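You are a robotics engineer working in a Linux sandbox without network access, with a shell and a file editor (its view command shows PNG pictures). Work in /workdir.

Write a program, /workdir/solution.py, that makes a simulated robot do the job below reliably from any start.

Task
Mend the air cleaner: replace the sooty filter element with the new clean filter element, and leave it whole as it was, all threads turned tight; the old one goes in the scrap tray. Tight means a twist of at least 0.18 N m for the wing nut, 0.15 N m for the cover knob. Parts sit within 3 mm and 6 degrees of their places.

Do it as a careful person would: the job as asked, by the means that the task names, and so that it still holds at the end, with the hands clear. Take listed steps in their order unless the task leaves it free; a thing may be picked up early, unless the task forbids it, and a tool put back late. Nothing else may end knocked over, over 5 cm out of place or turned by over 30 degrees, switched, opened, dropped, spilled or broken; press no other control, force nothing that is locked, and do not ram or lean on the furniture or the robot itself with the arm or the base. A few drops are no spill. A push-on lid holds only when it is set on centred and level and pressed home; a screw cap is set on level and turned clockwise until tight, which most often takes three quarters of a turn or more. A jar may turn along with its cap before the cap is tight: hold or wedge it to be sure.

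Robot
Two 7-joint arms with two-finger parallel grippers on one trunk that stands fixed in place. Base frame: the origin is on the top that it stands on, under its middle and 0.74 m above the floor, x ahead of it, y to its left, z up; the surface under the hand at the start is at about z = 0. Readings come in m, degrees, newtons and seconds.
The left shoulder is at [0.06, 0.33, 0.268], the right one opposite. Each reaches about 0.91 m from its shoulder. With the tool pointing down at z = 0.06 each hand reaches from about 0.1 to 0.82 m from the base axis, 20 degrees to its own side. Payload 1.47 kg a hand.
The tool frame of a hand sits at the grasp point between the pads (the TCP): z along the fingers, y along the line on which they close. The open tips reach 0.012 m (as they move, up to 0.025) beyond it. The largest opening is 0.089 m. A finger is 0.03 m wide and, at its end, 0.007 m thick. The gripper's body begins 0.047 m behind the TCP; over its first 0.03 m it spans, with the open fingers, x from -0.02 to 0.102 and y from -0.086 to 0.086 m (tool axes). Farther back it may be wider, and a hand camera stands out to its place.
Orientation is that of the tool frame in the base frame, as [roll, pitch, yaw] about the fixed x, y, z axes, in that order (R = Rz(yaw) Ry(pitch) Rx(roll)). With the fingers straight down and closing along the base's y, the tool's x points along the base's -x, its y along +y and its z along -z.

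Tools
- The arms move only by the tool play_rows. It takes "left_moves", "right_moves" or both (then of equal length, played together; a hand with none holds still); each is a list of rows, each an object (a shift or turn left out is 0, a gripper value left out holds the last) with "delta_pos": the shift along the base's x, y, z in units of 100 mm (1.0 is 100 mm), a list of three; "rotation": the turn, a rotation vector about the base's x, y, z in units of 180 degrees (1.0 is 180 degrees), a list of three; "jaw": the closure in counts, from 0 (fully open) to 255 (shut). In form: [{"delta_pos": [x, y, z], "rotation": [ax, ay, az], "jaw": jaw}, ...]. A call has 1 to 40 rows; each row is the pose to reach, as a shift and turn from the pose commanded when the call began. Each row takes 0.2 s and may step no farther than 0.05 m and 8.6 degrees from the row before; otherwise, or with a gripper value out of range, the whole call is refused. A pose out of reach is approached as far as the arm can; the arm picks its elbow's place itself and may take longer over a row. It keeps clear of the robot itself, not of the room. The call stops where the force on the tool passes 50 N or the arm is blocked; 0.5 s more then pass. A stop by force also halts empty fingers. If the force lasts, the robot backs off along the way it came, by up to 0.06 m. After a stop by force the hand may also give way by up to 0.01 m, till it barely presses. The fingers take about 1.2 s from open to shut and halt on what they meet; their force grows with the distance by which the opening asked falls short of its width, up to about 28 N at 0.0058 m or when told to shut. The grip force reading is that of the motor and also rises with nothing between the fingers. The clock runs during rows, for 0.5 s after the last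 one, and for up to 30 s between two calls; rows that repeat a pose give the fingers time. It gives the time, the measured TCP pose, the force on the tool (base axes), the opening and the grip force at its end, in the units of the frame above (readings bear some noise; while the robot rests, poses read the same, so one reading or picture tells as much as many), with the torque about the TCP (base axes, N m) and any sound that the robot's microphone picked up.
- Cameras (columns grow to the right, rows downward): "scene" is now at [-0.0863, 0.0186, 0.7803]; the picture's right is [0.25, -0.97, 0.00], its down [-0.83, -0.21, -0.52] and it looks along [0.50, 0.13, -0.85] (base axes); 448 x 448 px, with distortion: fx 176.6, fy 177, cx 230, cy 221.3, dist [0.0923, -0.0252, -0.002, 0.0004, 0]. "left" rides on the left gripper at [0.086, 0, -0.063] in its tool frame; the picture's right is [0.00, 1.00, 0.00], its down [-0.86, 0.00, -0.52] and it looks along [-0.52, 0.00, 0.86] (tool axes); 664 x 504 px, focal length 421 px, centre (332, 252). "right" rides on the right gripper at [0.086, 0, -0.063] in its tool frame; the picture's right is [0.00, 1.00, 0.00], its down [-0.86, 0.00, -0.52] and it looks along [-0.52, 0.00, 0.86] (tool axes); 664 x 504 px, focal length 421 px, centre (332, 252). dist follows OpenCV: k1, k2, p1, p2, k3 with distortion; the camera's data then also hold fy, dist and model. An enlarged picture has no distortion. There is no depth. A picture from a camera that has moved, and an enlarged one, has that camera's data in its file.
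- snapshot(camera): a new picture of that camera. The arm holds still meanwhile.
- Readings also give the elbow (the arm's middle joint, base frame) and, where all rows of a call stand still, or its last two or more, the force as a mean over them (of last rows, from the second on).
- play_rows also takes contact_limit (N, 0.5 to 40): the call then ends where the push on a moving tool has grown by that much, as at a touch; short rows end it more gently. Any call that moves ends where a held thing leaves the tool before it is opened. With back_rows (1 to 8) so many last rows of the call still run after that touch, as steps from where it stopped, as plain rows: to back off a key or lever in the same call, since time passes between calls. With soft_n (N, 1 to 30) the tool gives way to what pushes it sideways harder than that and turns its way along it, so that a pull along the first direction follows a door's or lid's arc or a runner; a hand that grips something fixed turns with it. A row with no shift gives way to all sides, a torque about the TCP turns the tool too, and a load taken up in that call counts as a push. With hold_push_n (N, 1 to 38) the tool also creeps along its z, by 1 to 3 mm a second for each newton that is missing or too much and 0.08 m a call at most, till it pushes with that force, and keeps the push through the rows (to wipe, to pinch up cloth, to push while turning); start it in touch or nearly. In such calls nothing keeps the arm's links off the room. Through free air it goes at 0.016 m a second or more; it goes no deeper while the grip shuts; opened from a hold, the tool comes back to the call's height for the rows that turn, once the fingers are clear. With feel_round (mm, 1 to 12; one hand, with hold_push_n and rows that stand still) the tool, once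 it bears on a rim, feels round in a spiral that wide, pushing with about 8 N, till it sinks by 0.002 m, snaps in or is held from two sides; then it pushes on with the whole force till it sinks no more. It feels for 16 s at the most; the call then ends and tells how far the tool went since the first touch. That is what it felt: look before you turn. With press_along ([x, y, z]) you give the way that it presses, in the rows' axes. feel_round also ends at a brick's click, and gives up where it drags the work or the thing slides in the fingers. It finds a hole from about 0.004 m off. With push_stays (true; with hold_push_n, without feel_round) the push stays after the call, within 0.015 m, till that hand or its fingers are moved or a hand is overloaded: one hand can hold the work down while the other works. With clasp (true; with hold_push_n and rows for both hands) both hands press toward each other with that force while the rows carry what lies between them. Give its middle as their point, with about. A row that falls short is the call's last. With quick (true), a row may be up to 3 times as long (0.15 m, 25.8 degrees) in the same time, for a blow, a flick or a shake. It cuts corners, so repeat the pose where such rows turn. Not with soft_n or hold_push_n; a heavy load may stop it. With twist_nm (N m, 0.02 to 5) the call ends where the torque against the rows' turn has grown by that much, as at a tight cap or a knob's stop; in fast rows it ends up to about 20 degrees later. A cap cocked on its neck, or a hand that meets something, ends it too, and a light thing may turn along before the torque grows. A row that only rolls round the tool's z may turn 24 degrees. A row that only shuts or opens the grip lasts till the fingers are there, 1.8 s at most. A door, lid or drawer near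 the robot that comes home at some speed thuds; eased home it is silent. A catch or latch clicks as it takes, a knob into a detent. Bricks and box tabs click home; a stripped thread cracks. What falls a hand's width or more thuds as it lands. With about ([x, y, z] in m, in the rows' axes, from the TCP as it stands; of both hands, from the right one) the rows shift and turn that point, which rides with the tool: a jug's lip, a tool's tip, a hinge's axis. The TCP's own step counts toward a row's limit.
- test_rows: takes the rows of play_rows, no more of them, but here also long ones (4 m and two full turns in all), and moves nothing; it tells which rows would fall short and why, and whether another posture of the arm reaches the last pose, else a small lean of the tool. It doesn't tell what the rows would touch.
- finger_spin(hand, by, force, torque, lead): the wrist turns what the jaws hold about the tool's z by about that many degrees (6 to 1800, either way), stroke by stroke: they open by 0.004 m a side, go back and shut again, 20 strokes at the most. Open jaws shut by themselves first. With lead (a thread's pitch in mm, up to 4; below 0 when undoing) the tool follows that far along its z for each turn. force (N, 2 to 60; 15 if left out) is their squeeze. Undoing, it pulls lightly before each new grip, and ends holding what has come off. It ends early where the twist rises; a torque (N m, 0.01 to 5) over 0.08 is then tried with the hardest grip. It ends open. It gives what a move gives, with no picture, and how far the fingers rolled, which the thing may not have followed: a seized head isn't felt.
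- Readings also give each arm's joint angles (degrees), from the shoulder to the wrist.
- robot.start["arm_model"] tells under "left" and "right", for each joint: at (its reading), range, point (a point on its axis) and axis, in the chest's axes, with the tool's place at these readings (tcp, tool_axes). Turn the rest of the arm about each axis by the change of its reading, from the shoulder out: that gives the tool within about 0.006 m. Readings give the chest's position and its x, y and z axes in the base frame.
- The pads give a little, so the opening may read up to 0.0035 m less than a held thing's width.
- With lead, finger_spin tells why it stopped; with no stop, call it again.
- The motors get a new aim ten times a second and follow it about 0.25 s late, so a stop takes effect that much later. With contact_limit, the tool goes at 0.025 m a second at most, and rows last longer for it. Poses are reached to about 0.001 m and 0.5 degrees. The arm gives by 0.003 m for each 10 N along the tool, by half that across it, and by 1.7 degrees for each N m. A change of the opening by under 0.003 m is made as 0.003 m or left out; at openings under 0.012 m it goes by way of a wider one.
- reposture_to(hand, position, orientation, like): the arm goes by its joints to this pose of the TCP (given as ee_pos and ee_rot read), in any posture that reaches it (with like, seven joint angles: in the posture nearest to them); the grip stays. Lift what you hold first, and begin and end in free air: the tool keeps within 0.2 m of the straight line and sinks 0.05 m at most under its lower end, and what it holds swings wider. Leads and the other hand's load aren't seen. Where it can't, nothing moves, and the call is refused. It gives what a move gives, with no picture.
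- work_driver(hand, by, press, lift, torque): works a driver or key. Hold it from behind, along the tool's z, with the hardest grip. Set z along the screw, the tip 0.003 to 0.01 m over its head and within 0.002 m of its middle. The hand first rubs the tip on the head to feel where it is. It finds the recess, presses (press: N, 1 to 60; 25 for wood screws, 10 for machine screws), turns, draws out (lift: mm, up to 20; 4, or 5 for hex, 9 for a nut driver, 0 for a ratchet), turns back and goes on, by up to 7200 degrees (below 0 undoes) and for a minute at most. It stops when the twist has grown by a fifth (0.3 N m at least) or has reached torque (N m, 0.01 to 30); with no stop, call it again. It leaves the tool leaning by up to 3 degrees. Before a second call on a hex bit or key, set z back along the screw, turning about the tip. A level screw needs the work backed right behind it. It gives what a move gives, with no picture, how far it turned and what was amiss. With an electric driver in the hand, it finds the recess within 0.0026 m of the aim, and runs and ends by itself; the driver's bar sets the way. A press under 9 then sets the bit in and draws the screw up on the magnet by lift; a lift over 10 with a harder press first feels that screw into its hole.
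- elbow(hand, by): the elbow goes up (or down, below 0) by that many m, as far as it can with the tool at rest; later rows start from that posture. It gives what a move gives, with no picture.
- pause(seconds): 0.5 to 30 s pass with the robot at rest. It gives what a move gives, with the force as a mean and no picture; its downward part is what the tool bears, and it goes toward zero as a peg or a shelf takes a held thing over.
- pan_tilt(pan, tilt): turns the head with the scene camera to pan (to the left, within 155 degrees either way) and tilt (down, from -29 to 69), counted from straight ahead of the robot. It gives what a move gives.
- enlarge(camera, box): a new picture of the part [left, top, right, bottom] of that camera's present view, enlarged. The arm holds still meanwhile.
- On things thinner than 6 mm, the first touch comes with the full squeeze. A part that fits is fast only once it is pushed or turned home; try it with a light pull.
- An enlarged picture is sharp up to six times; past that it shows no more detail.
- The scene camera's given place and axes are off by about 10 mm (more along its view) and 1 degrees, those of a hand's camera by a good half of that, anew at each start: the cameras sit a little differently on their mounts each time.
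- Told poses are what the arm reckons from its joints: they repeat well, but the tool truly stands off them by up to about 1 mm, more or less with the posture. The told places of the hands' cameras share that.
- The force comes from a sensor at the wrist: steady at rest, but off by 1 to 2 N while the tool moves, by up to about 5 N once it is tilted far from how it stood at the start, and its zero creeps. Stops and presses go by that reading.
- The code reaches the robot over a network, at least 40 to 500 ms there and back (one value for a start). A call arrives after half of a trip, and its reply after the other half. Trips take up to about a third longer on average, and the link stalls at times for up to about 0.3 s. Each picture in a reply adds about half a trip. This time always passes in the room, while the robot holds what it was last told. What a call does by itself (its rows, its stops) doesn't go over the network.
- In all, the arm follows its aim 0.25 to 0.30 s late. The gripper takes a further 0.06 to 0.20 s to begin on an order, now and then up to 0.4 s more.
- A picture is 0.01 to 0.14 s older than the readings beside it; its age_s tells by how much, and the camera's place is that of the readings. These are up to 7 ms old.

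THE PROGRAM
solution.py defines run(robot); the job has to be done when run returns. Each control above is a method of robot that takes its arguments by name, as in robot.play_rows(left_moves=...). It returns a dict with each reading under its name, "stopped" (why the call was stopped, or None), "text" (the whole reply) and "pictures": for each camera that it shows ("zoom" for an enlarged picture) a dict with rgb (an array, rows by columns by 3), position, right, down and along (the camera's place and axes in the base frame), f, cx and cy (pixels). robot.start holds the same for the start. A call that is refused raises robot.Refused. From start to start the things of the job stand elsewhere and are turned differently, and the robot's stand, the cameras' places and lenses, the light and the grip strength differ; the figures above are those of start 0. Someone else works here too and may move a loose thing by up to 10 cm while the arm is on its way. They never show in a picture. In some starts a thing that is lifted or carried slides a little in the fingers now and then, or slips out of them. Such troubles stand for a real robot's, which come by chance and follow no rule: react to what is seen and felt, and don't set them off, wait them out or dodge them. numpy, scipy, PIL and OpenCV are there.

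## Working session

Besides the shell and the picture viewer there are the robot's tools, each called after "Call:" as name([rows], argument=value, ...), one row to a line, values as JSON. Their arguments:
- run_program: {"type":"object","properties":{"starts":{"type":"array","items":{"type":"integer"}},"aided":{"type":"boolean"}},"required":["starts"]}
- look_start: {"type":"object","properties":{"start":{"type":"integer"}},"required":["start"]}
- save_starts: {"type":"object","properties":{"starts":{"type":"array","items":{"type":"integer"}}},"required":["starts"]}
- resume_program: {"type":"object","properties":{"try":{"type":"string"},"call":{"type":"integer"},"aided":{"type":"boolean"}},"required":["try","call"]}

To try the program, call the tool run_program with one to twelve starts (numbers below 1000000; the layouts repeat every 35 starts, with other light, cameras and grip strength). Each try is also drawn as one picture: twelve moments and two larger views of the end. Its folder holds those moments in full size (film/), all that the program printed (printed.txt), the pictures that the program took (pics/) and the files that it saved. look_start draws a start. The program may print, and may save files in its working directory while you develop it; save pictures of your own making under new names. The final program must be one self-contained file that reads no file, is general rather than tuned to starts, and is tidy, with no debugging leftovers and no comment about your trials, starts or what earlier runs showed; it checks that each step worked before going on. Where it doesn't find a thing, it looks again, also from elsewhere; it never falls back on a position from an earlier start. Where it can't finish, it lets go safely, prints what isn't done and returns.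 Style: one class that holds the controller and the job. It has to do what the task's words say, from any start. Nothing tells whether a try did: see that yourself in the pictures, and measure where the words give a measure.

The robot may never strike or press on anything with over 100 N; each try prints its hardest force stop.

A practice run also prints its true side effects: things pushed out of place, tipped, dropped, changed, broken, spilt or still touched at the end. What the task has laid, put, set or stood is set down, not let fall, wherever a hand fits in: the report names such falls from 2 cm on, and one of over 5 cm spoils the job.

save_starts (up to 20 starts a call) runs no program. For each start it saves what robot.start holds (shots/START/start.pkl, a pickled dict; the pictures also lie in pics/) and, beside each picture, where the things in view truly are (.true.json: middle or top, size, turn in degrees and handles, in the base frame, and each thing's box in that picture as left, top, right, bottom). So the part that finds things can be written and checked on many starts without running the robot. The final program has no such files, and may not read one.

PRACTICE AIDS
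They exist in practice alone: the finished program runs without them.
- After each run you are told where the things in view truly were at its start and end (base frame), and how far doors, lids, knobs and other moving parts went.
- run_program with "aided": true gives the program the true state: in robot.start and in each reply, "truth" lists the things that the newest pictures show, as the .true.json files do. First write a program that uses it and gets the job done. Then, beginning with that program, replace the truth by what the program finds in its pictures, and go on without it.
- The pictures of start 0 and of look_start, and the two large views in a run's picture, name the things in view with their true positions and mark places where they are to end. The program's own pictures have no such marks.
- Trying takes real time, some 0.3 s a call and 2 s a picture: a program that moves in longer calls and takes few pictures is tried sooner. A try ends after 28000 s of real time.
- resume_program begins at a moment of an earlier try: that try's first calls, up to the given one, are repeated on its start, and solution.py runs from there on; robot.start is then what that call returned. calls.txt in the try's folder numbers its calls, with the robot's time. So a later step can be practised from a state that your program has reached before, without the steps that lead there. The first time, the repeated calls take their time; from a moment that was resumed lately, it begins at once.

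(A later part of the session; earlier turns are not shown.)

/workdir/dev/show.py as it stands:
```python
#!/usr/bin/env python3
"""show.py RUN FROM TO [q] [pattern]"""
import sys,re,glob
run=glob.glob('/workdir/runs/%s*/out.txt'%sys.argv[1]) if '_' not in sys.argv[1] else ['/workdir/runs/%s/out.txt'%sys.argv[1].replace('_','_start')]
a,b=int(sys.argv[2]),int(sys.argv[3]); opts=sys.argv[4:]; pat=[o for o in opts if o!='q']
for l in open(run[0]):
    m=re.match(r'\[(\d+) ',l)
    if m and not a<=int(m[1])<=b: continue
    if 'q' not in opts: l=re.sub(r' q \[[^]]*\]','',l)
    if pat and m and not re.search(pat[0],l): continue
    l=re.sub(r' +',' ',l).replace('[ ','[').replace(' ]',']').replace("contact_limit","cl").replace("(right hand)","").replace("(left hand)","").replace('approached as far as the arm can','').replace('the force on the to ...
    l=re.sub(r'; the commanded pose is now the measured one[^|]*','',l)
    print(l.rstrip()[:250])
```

```bash
cd /workdir; python3 dev/show.py 035_114 285 440 | grep -v -E "test every|measure cleaner" | cut -c1-190 | awk 'NR<=22 || NR>75' | head -130
```

```text
[285 668 1272] look 36 right [-0.1894 -0.2132 0.174 180. 0.2 0.1]
[285 668 1274] measure cover shift [5.2 4.1 -1.6 16.5 0. 0.] merit 0.86 err [-0.5 -0.2 -1.6 0.5] 2.2s
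[285 668 1275] measure cover shift [-6. 9.3 2.7 -13.5 0. 0.] merit 0.17 err [14.2 9.1 86.3 -2.5] 0.5s
[285 668 1276] measure cover shift [-1.5 -1.1 -1.6 -0.7 0. 0.1] merit 0.86 err [-0.5 -0.1 -1.6 0.5] 0.8s
[285 668 1278] measure cover shift [6.3 -7.2 -1. 10.5 -0. -0.8] merit 0.14 err [-7.1 7.3 88. 11.6] 0.4s
[285 668 1279] measure cover shift [-4.8 0.4 2.7 -15.1 0. -1.7] merit 0.13 err [-2.4 0.1 37.1 -18.] 0.5s
[285 668 1280] measure cover shift [2.7 -5.3 -0.8 -9.4 0. 3.5] merit 0.17 err [-0. 5.7 37.6 -2.8] 0.5s
[285 668 1284] measure cover shift [2.2 1. -1.3 -2.6 -1.2 1.6] merit 0.86 err [-0.6 -0.1 -1.6 0.5] 0.7s
[285 668 1285] measure cover shift [0.4 -2.3 2.7 3.8 -1.7 1.7] merit 0.20 err [-5.3 -0.3 59. -17.4] 0.7s
[285 668 1286] measure cover shift [-2.4 1.4 5.1 -9.5 -5.4 -1.8] merit 0.15 err [8. 5.5 61.2 31.6] 0.7s
[285 668 1287] measure cover shift [-0.4 -1.5 1.3 -9.1 0. -0.] merit 0.18 err [-3.8 1.4 62.8 11.1] 1.2s
[285 668 1289] measure cover shift [0.9 -1.7 2.6 -13.1 10. 3.3] merit 0.14 err [9.2 -1.9 57.3 17.2] 0.8s
[285 668 1290] measure cover shift [0.2 -0.1 -0. 0. -0.1 -0.1] merit 0.86 err [-0.6 -0.1 -1.6 0.5] 0.6s
[285 668 1290] measure cover shift [0.2 -0.1 -0. 0. -0.1 -0.1] merit 0.86 err [-0.6 -0.1 -1.6 0.5] 0.5s
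[285 668 1291] MADE OUT cover [-0.1655 -0.2152 0.0445] yaw 179 tilt 0 merit 0.86 TRUE [-0.165, -0.215, 0.045] yaw 178.0 tilt 0
[285 668 1291] FOUND cover [-0.166 -0.215 0. 178.502 0. 0.]
[286 684 1316] play r 5 [-0.1891 -0.2136 0.3699 -180.] w 0.0696 0.1 F [0.5 -0.6 -0.1] Tz -0.02
[287 685 1318] play r 2 [-0.1899 -0.2128 0.3696 180.] w 0.0696 0.1 F [0.5 -0.3 0.1] Tz -0.03
[288 689 1327] repo r 0 [0.3396 -0.6404 0.4608 -25.] w 0.0696 0.1 F [0.4 -0.7 0.] Tz -0.02
[289 693 1334] repo l 0 [0.18 0.6191 0.4393 60.] w 0.0691 0.1 F [-0.1 0.1 -0.4] Tz -0.01
[290 701 1353] repo l 0 [-0.1658 -0.2149 0.3695 43.2] w 0.0691 0.1 F [-0.1 0.1 -0.1] Tz -0.01
[292 707 1365] play l 24 [-0.1649 -0.2157 0.3695 -136.7] w 0.0691 0.0 F [0.2 0.1 -0.1] Tz 0.02
[339 800 1512] play l 1 [0.0502 0.13 0.1653 -75.3] w 0.0151 27.9 F [-4.8 -4.2 -0.4] Tz 0.0
[340 805 1516] play l 11 [0.0501 0.1304 0.166 105.] w 0.0151 28.1 F [-6.1 -1.9 -0.5] Tz -0.04
[341 808 1521] play l 8 [0.0502 0.13 0.1664 -75.3] w 0.0151 27.6 F [-4.1 -3.6 -0.2] Tz -0.02
[342 808 1522] play l 1 [0.0502 0.13 0.1665 -75.3] w 0.0151 28.2 F [-5.4 -8.1 -7.6] Tz 0.03
[343 809 1523] play l 1 [0.0502 0.13 0.1664 -75.3] w 0.0151 27.6 F [-5.1 -4. -0.3] Tz 0.04
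[344 814 1527] play l 11 [0.05 0.1306 0.166 104.6] w 0.0151 28.0 F [-6.9 -2.3 -0.6] Tz -0.03
[345 817 1531] play l 8 [0.0502 0.1297 0.1662 -75.1] w 0.0151 28.1 F [-4.1 -3.2 -0.4] Tz -0.03
[346 818 1532] play l 1 [0.0502 0.1297 0.1662 -75.1] w 0.0151 27.5 F [-4.9 -7.6 -7.5] Tz -0.02
[347 818 1534] play l 1 [0.0501 0.1297 0.1662 -75.1] w 0.0151 28.2 F [-4.2 -3.7 -0.7] Tz -0.01
[348 823 1538] play l 11 [0.0501 0.1302 0.1663 105.1] w 0.0151 28.0 F [-5.8 -1.3 -0.4] Tz -0.02
[349 826 1543] play l 8 [0.0501 0.1299 0.1667 -75.3] w 0.0151 28.2 F [-4.6 -2.7 -0.5] Tz -0.03
[350 827 1545] play l 1 [0.0502 0.13 0.1669 -75.2] w 0.0151 27.8 F [-6.1 -7.3 -7.8] Tz -0.02
[351 828 1546] play l 1 [0.0502 0.13 0.1668 -75.2] w 0.0151 28.0 F [-5.1 -3.2 -0.3] Tz -0.02
[352 833 1551] play l 11 [0.05 0.1305 0.1671 104.9] w 0.0151 27.8 F [-6.8 -1.3 -0.4] Tz -0.04
[353 835 1556] play l 8 [0.05 0.1299 0.1677 -75.5] w 0.0151 27.9 F [-5.2 -3.4 -0.2] Tz -0.03
[354 836 1558] play l 1 [0.05 0.1299 0.1677 -75.2] w 0.0151 27.6 F [-6.2 -7.8 -7.2] Tz -0.02
[355 837 1559] play l 1 [0.05 0.1299 0.1677 -75.2] w 0.0151 27.4 F [-5.6 -3.5 -0.2] Tz -0.01
[356 842 1564] play l 11 [0.0499 0.1307 0.1675 104.9] w 0.0151 27.7 F [-6.4 -0.6 -0.6] Tz -0.02
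[357 844 1568] play l 8 [0.0502 0.1297 0.1681 -75.1] w 0.0151 28.2 F [-4.5 -3.4 -0.6] Tz -0.04
[358 845 1570] play l 1 [0.0502 0.1297 0.1682 -75.1] w 0.0151 28.4 F [-5.8 -8. -7.7] Tz -0.03
[359 846 1571] play l 1 [0.0501 0.1297 0.1682 -75.1] w 0.0151 28.2 F [-5.4 -3.6 -0.5] Tz -0.01
[360 851 1576] play l 11 [0.0499 0.1308 0.1678 104.6] w 0.0151 27.9 F [-5.5 -1.6 -0.5] Tz -0.03
[361 854 1581] play l 8 [0.0503 0.1294 0.1683 -75.2] w 0.0151 27.7 F [-4.6 -3.9 -0.4] Tz -0.02
[362 855 1582] play l 1 [0.0503 0.1294 0.1684 -75.2] w 0.0151 27.8 F [-5.3 -7.7 -7.4] Tz 0.02
[363 856 1583] play l 1 [0.0503 0.1294 0.1684 -75.2] w 0.0151 27.8 F [-5.1 -3.8 -0.5] Tz 0.02
[364 861 1587] play l 11 [0.05 0.1304 0.1683 104.7] w 0.0151 27.9 F [-5.4 -1.4 -0.3] Tz 0.0
[365 863 1591] play l 8 [0.05 0.1301 0.1687 -75.4] w 0.0151 27.6 F [-4.7 -3.5 -0.9] Tz -0.04
[366 864 1593] play l 1 [0.0501 0.1301 0.1688 -75.2] w 0.0151 27.8 F [-5.8 -8.4 -7.5] Tz 0.02
[367 865 1594] play l 1 [0.0501 0.1301 0.1688 -75.2] w 0.0151 27.6 F [-4.9 -4.1 -0.5] Tz 0.02
[368 870 1598] play l 11 [0.0499 0.1305 0.169 104.8] w 0.0151 27.7 F [-5. 0.3 -0.4] Tz 0.0
[369 873 1602] play l 8 [0.0503 0.1297 0.1696 -75.4] w 0.0151 28.0 F [-4.4 -3.7 -0.2] Tz -0.02
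[370 874 1603] play l 1 [0.0503 0.1297 0.1696 -75.4] w 0.0151 28.2 F [-5.3 -7.2 -5.1] Tz -0.02
[371 874 1604] play l 1 [0.0502 0.1296 0.1696 -75.4] w 0.0151 27.9 F [-5. -4.7 -0.2] Tz -0.01
[372 880 1608] play l 11 [0.05 0.1308 0.1687 104.7] w 0.0151 27.9 F [-7. -1.9 -0.5] Tz -0.01
[373 882 1611] play l 8 [0.0501 0.1295 0.1694 -75.1] w 0.0151 27.6 F [-4.3 -4.4 -0.3] Tz -0.02
[374 883 1612] play l 1 [0.0501 0.1295 0.1694 -75.1] w 0.0151 27.9 F [-5.8 -8.3 -7.2] Tz -0.02
[375 884 1614] play l 1 [0.0501 0.1295 0.1694 -75.1] w 0.0151 28.4 F [-5. -4.6 -0.3] Tz 0.0
[376 889 1618] play l 11 [0.0499 0.1303 0.1693 104.9] w 0.0151 27.5 F [-7.4 -2.6 -0.5] Tz 0.0
[377 892 1621] play l 8 [0.0501 0.1298 0.1698 -75.4] w 0.0151 28.3 F [-5.6 -4. -0.6] Tz -0.03
[378 892 1622] play l 1 [0.0501 0.1298 0.1698 -75.4] w 0.0151 28.1 F [-6.6 -8. -7.3] Tz -0.03
[379 893 1624] play l 1 [0.0501 0.1298 0.1698 -75.4] w 0.0151 28.3 F [-6. -4.2 -0.3] Tz 0.0
[380 898 1629] play l 11 [0.0499 0.1305 0.1694 104.6] w 0.0151 27.9 F [-6. -1.2 -0.3] Tz -0.02
[381 901 1632] play l 8 [0.0506 0.1302 0.171 -75.1] w 0.0151 28.1 F [-4.3 -2.5 -0.5] Tz 0.02
[382 902 1633] play l 1 [0.0517 0.131 0.1732 -75.] w 0.0151 27.6 F [0.2 0.1 -0.4] Tz 0.01
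[383 903 1635] play l 3 {'cl': 4} [0.0516 0.1313 0.178 -75.] w 0.0151 28.2 F [0.3 0.5 -0.7] Tz 0.0
[386 907 1638] SLIPPED in play_rows
[387 908 1641] play l 1 [0.0518 0.1313 0.2107 -75.] w 0.0319 0.0 F [0.4 0.6 -0.4] Tz -0.01
[388 910 1643] play l 5 [0.0522 0.1312 0.2706 -75.] w 0.0319 0.1 F [0.1 0.5 -0.2] Tz 0.0
[389 911 1644] play l 1 [0.0521 0.131 0.2706 -75.] w 0.0319 0.1 F [0.2 0.5 -0.3] Tz 0.0
[389 911 1644] FIND nut
[390 914 1647] play l 10 [0.1724 0.1305 0.2711 0.] w 0.0319 0.1 F [0.2 0.8 -0.3] Tz 0.0
[391 915 1648] play l 1 [0.1717 0.1316 0.2599 -0.1] w 0.0319 0.1 F [0.5 0.6 -0.3] Tz 0.01
[391 915 1648] approach left 48 -> 2 4.0s
[393 916 1650] look 41 left [0.1717 0.1317 0.2599 -0.1 0.2 0.]
[393 916 1651] search nut 1 [0.1477 0.0532 0. 48.] 0.38 err [97.7 -76.8 -143. -39.] 0.2s
[394 919 1654] play l 4 [0.1745 0.0379 0.261 -29.8] w 0.0319 0.0 F [0. 0.6 -0.6] Tz 0.01
[395 922 1656] play l 4 [0.1739 0.0371 0.1184 -29.8] w 0.0319 0.1 F [0. 0.9 0.] Tz 0.0
[395 922 1656] approach left 48 -> 44 4.9s
[397 923 1658] look 42 left [0.1739 0.0375 0.1183 -29.8 -0.5 0.]
[398 925 1660] play l 2 [0.174 0.0376 0.1975 -29.9] w 0.0319 0.1 F [0.1 0.3 -0.6] Tz 0.01
[399 929 1664] play l 16 [0.122 0.038 0.1981 -150.2] w 0.0319 0.1 F [0.2 0.7 -0.6] Tz 0.0
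[399 929 1664] approach left 48 -> 29 6.4s
[401 930 1667] look 43 left [0.122 0.0382 0.1981 -150.1 0.3 0.]
[401 930 1668] measure nut shift [-6.8 9.7 0.2 0.5 0. 0.] merit 0.38 err [86. -75.4 -142.8 -38.5] 1.2s
[401 930 1669] measure nut shift [-9.9 -7.9 2.2 2.8 0. 0.] merit 0.36 err [85.2 -78.9 -125.2 -41.8] 1.1s
[401 930 1671] measure nut shift [3.8 -3.4 1.1 17.9 0. 0.1] merit 0.04 err [101.9 -90.6 -141.9 -39.1] 0.6s
[401 930 1672] measure nut shift [2.5 0.9 0.3 16. 0. 0.1] merit 0.05 err [106.7 -96.5 -123.6 21.4] 0.5s
[401 930 1673] measure nut shift [3. 4.9 1.3 -10.5 0. -0.2] merit 0.05 err [113.1 -80. -133.5 -77.9] 0.6s
[401 930 1674] measure nut shift [-0.1 -0.6 0.1 -48.6 0. -0.1] merit 0.01 err [107.3 -92.3 -134.7 63.4] 0.6s
[401 930 1677] measure nut shift [0.2 1.4 -0.2 30.6 1.7 -2.3] merit 0.03 err [113.3 -93.4 -131.6 -35.3] 0.7s
[401 930 1678] measure nut shift [2.2 2.2 -3.4 -25.2 4.2 -0.2] merit 0.18 err [100.9 -82.8 -110.4 -24.7] 0.8s
[401 930 1680] measure nut shift [-0.1 0.7 0.2 19.9 -0. -1.5] merit 0.02 err [113.6 -87.4 -141.1 89.5] 0.9s
[401 930 1681] measure nut shift [0.7 -1.6 3.2 -15.8 -1.4 0.1] merit 0.08 err [99.9 -83. -133.6 -31.5] 1.1s
[401 930 1683] measure nut shift [-0.1 -1.2 -4.1 -16.6 4.9 3.] merit 0.13 err [111.3 -78.4 -117. -61.3] 0.6s
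[401 930 1684] measure nut shift [0.2 -0.3 -0.9 -1. 3.7 -0.4] merit 0.35 err [86.8 -74.9 -143.7 -39.4] 0.5s
[401 930 1685] measure nut shift [0.2 -0.3 -0.9 -1. 3.7 -0.4] merit 0.35 err [86.8 -74.9 -143.7 -39.4] 0.3s
[401 930 1685] MADE OUT nut [0.136 0.0546 0.0102] yaw 49 tilt 0 merit 0.38 TRUE [0.05, 0.13, 0.153] yaw -93.0 tilt 0
[402 947 1697] play l 2 [0.1215 0.0385 0.2502 -150.2] w 0.0319 0.0 F [0. 0.5 -0.4] Tz 0.0
[403 949 1699] play l 4 [0.0226 0.1314 0.2495 -180.] w 0.0319 0.1 F [0.1 0.4 -0.4] Tz -0.01
[403 949 1699] approach left 48 -> 24 13.6s
[405 950 1701] look 44 left [0.0227 0.1312 0.2496 -179.9 -0.1 0.]
[407 955 1705] play l 16 [0.0664 0.1048 0.25 -59.9] w 0.0319 0.0 F [-0.5 0.6 -0.5] Tz 0.01
[407 955 1705] approach left 48 -> 40 4.0s
[409 956 1707] look 45 left [0.0664 0.1048 0.25 -60. 0.1 0.1]
[409 956 1709] measure nut shift [-1.8 4.3 1.4 -2.7 0. 0.] merit 0.44 err [-2. -0.7 -2.6 -0.5] 1.6s
[409 956 1711] measure nut shift [5.5 6.6 -1.4 -25.6 0. 0.] merit 0.22 err [9. 6.4 17.4 27.8] 2.4s
[409 956 1713] measure nut shift [4.8 -2.4 0. 36. 0. 1.5] merit 0.20 err [-1.5 -12.8 -4. 80.6] 0.6s
[409 956 1715] measure nut shift [-0.8 -6.1 -3.3 -10.1 0. 1.2] merit 0.21 err [-1.3 -13.8 11.7 34.3] 1.1s
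[409 956 1716] measure nut shift [5.8 -6. 0.9 -8.7 0. 0.6] merit 0.20 err [-0.7 -9.9 5.3 34.5] 0.9s
[409 956 1717] measure nut shift [5.7 6.2 -2. 90.3 0. 1.] merit 0.26 err [-7. -10.4 2.4 50.7] 0.7s
[409 956 1720] measure nut shift [0.4 -0.4 -0.9 18.1 -3.6 1.7] merit 0.19 err [-2.6 -15.1 8.3 -42.1] 0.8s
[409 956 1721] measure nut shift [0.7 0.5 -1.9 5.8 -0.4 -3.9] merit 0.20 err [-3. -19.1 16.8 56.6] 0.9s
[409 956 1724] measure nut shift [-1.3 -0.9 -0.8 19.1 -7.2 0.1] merit 0.12 err [-5.9 -23.8 12.2 36.6] 1.9s
[409 956 1727] measure nut shift [1.2 -0.3 -2.1 7.5 2.2 2.2] merit 0.13 err [-2.5 -20.9 14.4 36.2] 2.5s
[409 956 1729] measure nut shift [-2.7 -0.3 1.2 -6.4 -6.7 -2.] merit 0.21 err [-10. -3.8 -2.8 32.6] 1.9s
[409 956 1731] measure nut shift [1.9 -1.3 0.9 -3.2 3.9 0.5] merit 0.45 err [-0.4 1.8 -1.7 -3.7] 1.2s
[409 956 1733] measure nut shift [1.9 -1.3 0.9 -3.2 3.9 0.5] merit 0.45 err [-0.4 1.8 -1.7 -3.7] 1.4s
[409 956 1734] MADE OUT nut [0.048 0.1293 0.1504] yaw 86 tilt 0 merit 0.44 TRUE [0.05, 0.13, 0.153] yaw -93.0 tilt 0
[409 956 1734] FOUND nut stack [0.048 0.129 0.14 86.498 0. 0.]
[411 981 1752] play l 18 [0.0487 0.1295 0.2507 165.] w 0.0319 0.2 F [0.3 0.4 -0.1] Tz 0.0
[412 982 1753] play l 1 [0.0486 0.1292 0.2403 165.1] w 0.0319 0.1 F [0. 0.5 0.] Tz 0.01
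[412 982 1753] approach left 24 -> 11 16.5s
[413 983 1754] play l 1 [0.0485 0.1296 0.24 165.1] w 0.0499 0.2 F [-0.1 0.2 -0.2] Tz 0.02
[415 984 1756] look 46 left [0.0485 0.1296 0.2401 165.1 0.1 -0.1]
[415 984 1758] measure nut shift [0. -0.1 5.5 -0.1 0. 0.] merit 0.25 err [-4.2 0.8 2.9 -0.9] 0.8s
[416 988 1760] play l 8 [0.0458 0.1302 0.2405 104.8] w 0.0499 0.1 F [0.4 0.5 -0.1] Tz 0.01
[416 988 1760] approach left 24 -> 7 2.8s
[417 989 1761] play l 1 [0.0457 0.1302 0.2406 104.9] w 0.0499 0.0 F [0.5 0.3 -0.4] Tz 0.0
```

```bash
cd /workdir; ls src dev | head -120; wc -l src/*.py
```

```text
dev:
build.sh
cache
cam0.py
d_drop.py
d_full.py
d_log.py
d_mem.py
d_survey.py
d_sv.py
d_t.py
d_x.py
diag.py
diag2.py
diag3.py
ed.py
eff.py
ev0.py
evi.py
evl.py
evs.py
fits.py
held.pkl
held.py
insp.pkl
insp.py
kin0.py
lay.py
lib0.py
logs.py
logs2.py
mk.sh
mkres.py
mock.py
mockall.sh
ov.py
ov2.py
plan.py
sheet.py
show.py
shp.py
sol_v1.py
sum.sh
t1.py
t10.py
t11.py
t12.py
t13.py
t14.py
t15.py
t16.py
t17.py
t18.py
t19.py
t2.py
t20.py
t3.py
t30.py
t31.py
t32.py
t33.py
t34.py
t35.py
t36.py
t37.py
t38.py
t39.py
t4.py
t40.py
t41.py
t5.py
t6.py
t7.py
t8.py
t9.py
tab2.py
truth.pkl
truth0.pkl
views.py

src:
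00_head.py
05_parts.py
10_init.py
20_motion.py
30_vision.py
35_edges.py
40_survey.py
50_fallen.py
60_taking.py
65_placing.py
70_fitting.py
80_job.py
90_run.py
    57 src/00_head.py
   151 src/05_parts.py
    30 src/10_init.py
   459 src/20_motion.py
   175 src/30_vision.py
   165 src/35_edges.py
   204 src/40_survey.py
   262 src/50_fallen.py
   194 src/60_taking.py
   109 src/65_placing.py
   121 src/70_fitting.py
   100 src/80_job.py
     8 src/90_run.py
  2035 total
```

```bash
cd /workdir; cat src/00_head.py src/05_parts.py src/10_init.py
```

```text
"""Mend the air cleaner: take it apart, swap the filter element and build it up again.

Lengths are in metres and angles in degrees, joint angles in radians. A "station" is a pose of a
hand: x, y, z, yaw, lean (about the line on which the jaws close) and roll; with neither lean nor
roll it points straight down.
"""
import contextlib
import itertools
import re
from collections import Counter, namedtuple

import cv2
import numpy as np
from scipy.optimize import least_squares
from scipy.spatial.transform import Rotation

SIDE = {"left": 1, "right": -1}
OPEN = 0.0888
SAFE_Z = 0.37
AMPLE = 0.025
SCANT = 0.002
FLIP = np.diag([1.0, -1.0, -1.0, 1.0])
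# A way to take a part: the tool's pose in the part's frame, the part's breadth there, the opening
# of the jaws, and how much it is disliked.
Grip = namedtuple("Grip", "pose span opening price")

# The right arm with its forearm folded down, as rows of balls: link, first and last centre as
# seen from the shoulder, radius, count. The left arm is its mirror image.
ARM_BALLS = (
    (0, (0, 0, -0.19), (0, 0, -0.11), 0.063, 3),
    (0, (0, 0, -0.235), (0, 0, -0.235), 0.075, 1),
    (0, (-0.065, 0, -0.235), (-0.065, 0, -0.235), 0.04, 1),
    (1, (0, 0, -0.07), (0, -0.01, 0), 0.064, 3),
    (2, (0, 0.08, -0.005), (0, 0.08, 0.095), 0.061, 3),
    (2, (0, 0.035, 0.12), (0, 0, 0.16), 0.052, 2),
    (3, (0, 0, 0.22), (0.0525, 0, 0.293), 0.054, 3),
    (4, (0.0525, -0.07, 0.293), (0.125, -0.065, 0.205), 0.05, 3),
    (4, (0.13, -0.02, 0.19), (0.13, 0, 0.14), 0.048, 2),
    (5, (0.13, 0, 0.09), (0.13, -0.06, 0.015), 0.04, 3),
    (5, (0.13, -0.055, -0.0495), (0.13, -0.055, -0.0495), 0.044, 1),
    (6, (0.13, 0.005, -0.0495), (0.206, 0, -0.04), 0.046, 3),
    (6, (0.206, 0, -0.085), (0.206, 0, -0.125), 0.043, 2),
)
# The gripper's body and camera in the tool frame: centre and radius.
HAND_BALLS = (
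    (0, 0.025, -0.075, 0.032), (0, -0.025, -0.075, 0.032), (0, 0.02, -0.12, 0.039),
    (0, -0.02, -0.12, 0.039), (0.094, 0, -0.08, 0.021), (0.06, 0, -0.11, 0.015),
    (-0.038, 0, -0.1, 0.025),
)
# The camera mast as rounded boxes: centre, half sizes, rounding, lean about y.
MAST = (
    ((0, 0, 0.03), (0, 0, 0.03), 0.053, 0), ((-0.027, 0, 0.092), (0.09, 0.021, 0.003), 0.008, 0),
    ((-0.088, 0, 0.395), (0, 0, 0.31), 0.024, -14.7), ((-0.15, 0, 0.81), (0, 0, 0.02), 0.1, 0),
)
# The joint angles that are preferred, and the price per radian of straying from each.
WORKING = np.radians([0, -10, 0, 115, 0, 70, 0]), np.array([0, 0, 0.5, 0, 0.5, 0, 0.25])
RESTING = np.radians([-135, 14, 100, 85, 0, 100, 0]), np.array([6, 12, 0, 0, 0, 0, 0.25])

# What the things look like, each in a frame under its middle with x along its length.
#   size:    length, breadth and height
#   boxes:   rounded boxes that the arms keep clear of, where the size alone is too coarse
#   solids:  bodies lofted through level oval rings (height, half length, half breadth,
#            squareness); some have a hole, six lobes, ragged edges or a pose of their own
#   colours: ovals on which a colour is expected: colour, height, half length, half breadth,
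#            squareness and optionally a shift along y
#   score:   how well the colours have to match
#   period:  the turn after which it looks the same
# and how the loose ones are handled.
#   seat:    height of its foot on the cleaner
#   grip:    height of the grasp point over its foot
#   span:    its breadth between the jaws, which open to "opening" for it
#   soft:    whether the jaws have to stop short so as not to crush it
#   yaws:    the turns of the hand, against the part's own, with which it can be taken
#   slack:   how far off its middle it may be taken
#   play:    how far it can turn between the shut jaws
#   lies:    the rolls, besides upright and upside down, in which it can come to rest
#   twist:   the torque, in N m, to which its thread is tightened
ELEMENT = {
    "size": (0.1, 0.052, 0.048),
    "solids": ({"rings": ((0, 0.0497, 0.0262, 2.7), (0.004, 0.0497, 0.0262, 2.7))},
               {"rings": ((0.004, 0.042, 0.018, 2.7), (0.044, 0.042, 0.018, 2.7)), "ragged": True},
               {"rings": ((0.0439, 0.0437, 0.0202, 2.7), (0.0486, 0.0424, 0.0187, 2.7)),
                "hole": (0.0299, 0.0109, 2.7)}),
    "colours": (("dark", 0.047, 0.04, 0.016, 2.7), ("dark", 0.004, 0.045, 0.021, 2.7),
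                ("around", 0.0, 0.06, 0.036, 2.7), ("around", 0.047, 0.054, 0.03, 2.7)),
    "score": 0.44, "period": 180, "lies": (99,),
    "seat": 0.078, "grip": 0.056, "span": 0.04, "opening": 0.058, "yaws": (0, 180), "slack": 0.031}
WING = ((-0.0018, 0.0078, 0.0046, 3), (0.0018, 0.0078, 0.0046, 3))
PARTS = {
    "cleaner": {
        "size": (0.17, 0.11, 0.187),
        "boxes": (((0, 0, 0.003), (0.085, 0.055, 0.003), 0.0, 0),
                  ((0, 0, 0.04), (0.05, 0.025, 0.033), 0.015, 0),
                  ((0, 0, 0.12), (0, 0, 0.052), 0.006, 0)),
        "solids": ({"rings": ((0.0055, 0.0847, 0.0548, 60),)},
                   *({"rings": ((0.0092, 0.0042, 0.0042, 2),), "at": (x, y)}
                     for x in (0.0727, -0.0727) for y in (0.0428, -0.0428)),
                   {"rings": ((0.0764, 0.0639, 0.04, 2.7),)},
                   {"rings": ((0.0846, 0.0639, 0.04, 2.7),), "hole": (0.062, 0.0381, 2.7)},
                   {"rings": ((0.078, 0.0289, 0.0104, 2.7), (0.0847, 0.0265, 0.0082, 2.7))}),
        "colours": (("red", 0.09, 0.052, 0.028, 2.7), ("red", 0.125, 0.052, 0.028, 2.7),
                    ("red", 0.16, 0.022, 0.022, 2), ("base", 0.005, 0.077, 0.048, 9),
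                    ("around", 0.0, 0.098, 0.068, 9)),
        "score": 0.3, "period": 180},
    "leaflet": {
        "size": (0.42, 0.193, 0.265),
        "boxes": (((0, -0.025, 0.132), (0.21, 0.001, 0.15), 0.015, -28),
                  ((0, 0, 0), (0.21, 0.097, 0.003), 0.005, 0),
                  ((0, 0.02, 0.07), (0.13, 0.05, 0.07), 0.005, 0)),
        "solids": ({"rings": ((0, 0.21, 0.15, 60),), "at": (0, -0.025, 0.1325, 0, 0, 62)},),
        "colours": (("paper", 0.002, 0.195, 0.085, 9), ("paper", 0.09, 0.195, 0.001, 9, -0.048),
                    ("paper", 0.18, 0.195, 0.001, 9, 0.0), ("paper", 0.25, 0.195, 0.001, 9, 0.038),
                    ("around", 0.0, 0.235, 0.12, 9)),
        "score": 0.42, "period": 360},
    "next bench": {"size": (0.6, 0.2, 0.27)},
    "tray": {
        "size": (0.16, 0.12, 0.026),
        "boxes": (*(((x, 0, 0.013), (0.001, 0.06, 0.013), 0.0, 0) for x in (0.079, -0.079)),
                  *(((0, y, 0.013), (0.08, 0.001, 0.013), 0.0, 0) for y in (0.059, -0.059))),
        "solids": ({"rings": ((0.002, 0.08, 0.06, 60), (0.026, 0.08, 0.06, 60))},),
        "colours": (("pale", 0.004, 0.06, 0.04, 9), ("pale", 0.02, 0.068, 0.048, 9),
                    ("pale", 0.01, 0.03, 0.02, 2), ("around", 0.0, 0.093, 0.073, 9),
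                    ("around", 0.026, 0.093, 0.073, 9)),
        "score": 0.55, "period": 180},
    "new element": ELEMENT,
    "old element": ELEMENT,
    "sleeve": {
        "size": (0.104, 0.056, 0.041),
        "solids": ({"rings": ((0, 0.052, 0.028, 2.7),), "hole": (0.0463, 0.0224, 2.7)},
                   {"rings": ((0, 0.052, 0.028, 2.7), (0.041, 0.052, 0.028, 2.7)),
                    "hole": (0.0463, 0.0224, 2.7), "ragged": True},
                   {"rings": ((0.041, 0.052, 0.028, 2.7),), "hole": (0.0446, 0.0207, 2.7)}),
        "colours": (("green", 0.04, 0.048, 0.024, 2.7), ("green", 0.01, 0.048, 0.024, 2.7),
                    ("around", 0.0, 0.064, 0.04, 2.7), ("around", 0.04, 0.062, 0.038, 2.7)),
        "score": 0.45, "period": 180, "lies": (90,), "soft": True,
        "seat": 0.082, "grip": 0.049, "span": 0.056, "opening": 0.075, "yaws": (0, 180)},
    "plate": {
        "size": (0.1, 0.052, 0.013),
        "solids": ({"rings": ((0, 0.05, 0.026, 2.7),)},
                   {"rings": ((-0.0002, 0.004, 0.004, 2),)},
                   {"rings": ((0.0037, 0.05, 0.026, 2.7),)},
                   {"rings": ((0.0037, 0.012, 0.012, 2), (0.013, 0.012, 0.012, 2))}),
        "colours": (("pale", 0.004, 0.044, 0.021, 2.7), ("dark", 0.01, 0.008, 0.008, 2),
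                    ("around", 0.0, 0.06, 0.036, 2.7)),
        "score": 0.45, "period": 180, "lies": (), "play": 20,
        "seat": 0.126, "grip": 0.0305, "span": 0.024, "opening": 0.04, "yaws": range(0, 360, 45)},
    "nut": {
        "size": (0.04, 0.017, 0.02),
        "solids": ({"rings": ((0, 0.0083, 0.0083, 2), (0.0122, 0.007, 0.007, 2)),
                    "hole": (0.0042, 0.0042, 2)},
                   {"rings": WING, "at": (0.0132, 0, 0.0118, 0, -50, 90)},
                   {"rings": WING, "at": (-0.0132, 0, 0.0118, 180, -50, 90)}),
        "colours": (("steel", 0.012, 0.0056, 0.0056, 2), ("steel", 0.014, 0.016, 0.0005, 2),
                    ("around", 0.0, 0.028, 0.02, 2)),
        "score": 0.4, "period": 180, "lies": (96,), "twist": 0.27, "play": 25,
        "seat": 0.139, "grip": 0.028, "span": 0.016, "opening": 0.05, "yaws": (0, 180)},
    "cover": {
        "size": (0.12, 0.072, 0.089),
        "boxes": (((0, 0, 0.03), (0.042, 0.018, 0.015), 0.02, 0),
                  ((0, 0, 0.06), (0.012, 0.012, 0.016), 0.015, 0)),
        "solids": ({"rings": ((0, 0.0596, 0.0357, 2.7), (0.0532, 0.0596, 0.0357, 2.7),
                              (0.0663, 0.0271, 0.0271, 2), (0.086, 0.0262, 0.0262, 2),
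                              (0.089, 0.0246, 0.0246, 2))},),
        "colours": (("red", 0.012, 0.052, 0.028, 2.7), ("red", 0.047, 0.052, 0.028, 2.7),
                    ("red", 0.082, 0.022, 0.022, 2), ("around", 0.0, 0.072, 0.048, 2.7)),
        "score": 0.45, "period": 180, "lies": (90,), "play": 20,
        "seat": 0.078, "grip": 0.092, "span": 0.053, "opening": 0.075, "yaws": range(0, 360, 45)},
    "knob": {
        "size": (0.034, 0.031, 0.02),
        "solids": ({"rings": ((0, 0.008, 0.008, 2),), "hole": (0.003, 0.003, 2)},
                   {"rings": ((0.001, 0.008, 0.008, 2), (0.0077, 0.008, 0.008, 2)), "ragged": True},
                   {"rings": ((0.0077, 0.016, 0.016, 2), (0.0179, 0.016, 0.016, 2),
                              (0.0201, 0.0141, 0.0141, 2)), "lobes": 0.065},),
        "colours": (("dark", 0.018, 0.012, 0.012, 2), ("dark", 0.01, 0.012, 0.012, 2),
                    ("around", 0.014, 0.025, 0.025, 2)),
        "score": 0.45, "period": 60, "lies": (49, 90), "twist": 0.24,
        "seat": 0.167, "grip": 0.0275, "span": 0.0305, "opening": 0.046, "yaws": range(0, 360, 60)},
}
# Stations of the left hand for resting, standing by and surveying; the right hand's mirror them.
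RESTS = ((0.34, 0.64, 0.46, 25), (0.34, 0.64, 0.46, 60))
STANDBY = ((0.38, 0.4, 0.46, 10), (0.45, 0.25, 0.46, -10), (0.3, 0.55, 0.46, 40),
           (0.2, 0.02, 0.44, -60), (0.18, 0.62, 0.44, 60))
OUTLOOKS = (((0.52, 0.14, 0.48, 10), (0.17, 0.0, 0.48, 90)),
            ((0.25, 0.14, 0.48, 0), (0.05, 0.62, 0.46, 90)),
            ((0.4, 0.3, 0.48, 90), (0.35, 0.2, 0.48, -90)))
UPRIGHT = (0,)
LEANS = (0, 20, -20, 40, -40, 60, -60)
STEEPEST = 62
TOPPLED = 12
ALOFT = 0.05
# The lines along which the jaws may close on a fallen part: yaw and roll in the part's frame.
JAW_LINES = (*((yaw, 0) for yaw in range(0, 180, 30)), (0, 90))
UP = np.array([0, 0, 1, 0, 0, 0])
HALF_TURN = np.array([0, 0, 0, 180, 0, 0])
PADS = 0.018
RETREAT = 0.06
DETOUR = 7
# Ways to bring the old element down on the tray's floor: x, y, yaw and tilt.
IN_TRAY = (*((0, 0, yaw, tilt) for yaw in (0, 25, -25, 50, -50) for tilt in (0, 12, -12)),
           *((x, y, 0, 0) for x in (0.018, -0.018) for y in (0.016, -0.016)))
TRAY_FLOOR = 0.004
WORK_AREA = (-0.5, -0.8, 0.8, 0.8)
CELL = 0.01
CLEAR_Z = 0.212
LEAD = 0.0008
AS_FOUND = ("old element", "sleeve", "plate", "nut", "cover", "knob")
AS_LEFT = ("new element", *AS_FOUND[1:])
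SURE = 0.4


class AirCleanerJob:
    """Controller for both arms, and the job that it does with them."""

    class Slipped(Exception):
        """A load has left the jaws."""

    def __init__(self, robot):
        self.robot = robot
        self.state = dict(robot.start)
        self.random = np.random.default_rng(0)
        self.aim = {hand: self.tool(hand) for hand in SIDE}
        self.arms = {}                      # kinematic model of each arm
        self.lenses = {}                    # where each camera is told to sit on its hand
        self.mounts = {}                    # how it truly sits, as seen from there
        self.wood = {}                      # the table's colour in each camera
        self.shapes = {}                    # edges and solids of the parts
        self.bare = None                    # map of the bare table
        self.brink = None                   # map of how easily a dropped part would leave it
        self.things = {}                    # poses of what stands on the table
        self.stack = {name: self.frame(z=PARTS[name]["seat"]) for name in AS_FOUND}
        self.loads = dict.fromkeys(SIDE)    # what each hand holds: name and pose in the tool frame
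        self.spans = dict.fromkeys(SIDE)    # how broad that is between the jaws
        self.grasps = {}                    # the turn of the hand with which a part came off
        self.rests = {}                     # the posture in which each arm last rested
        self.undone = ["old element", *AS_LEFT]
        for hand in SIDE:
            self.build_arm(hand)
```

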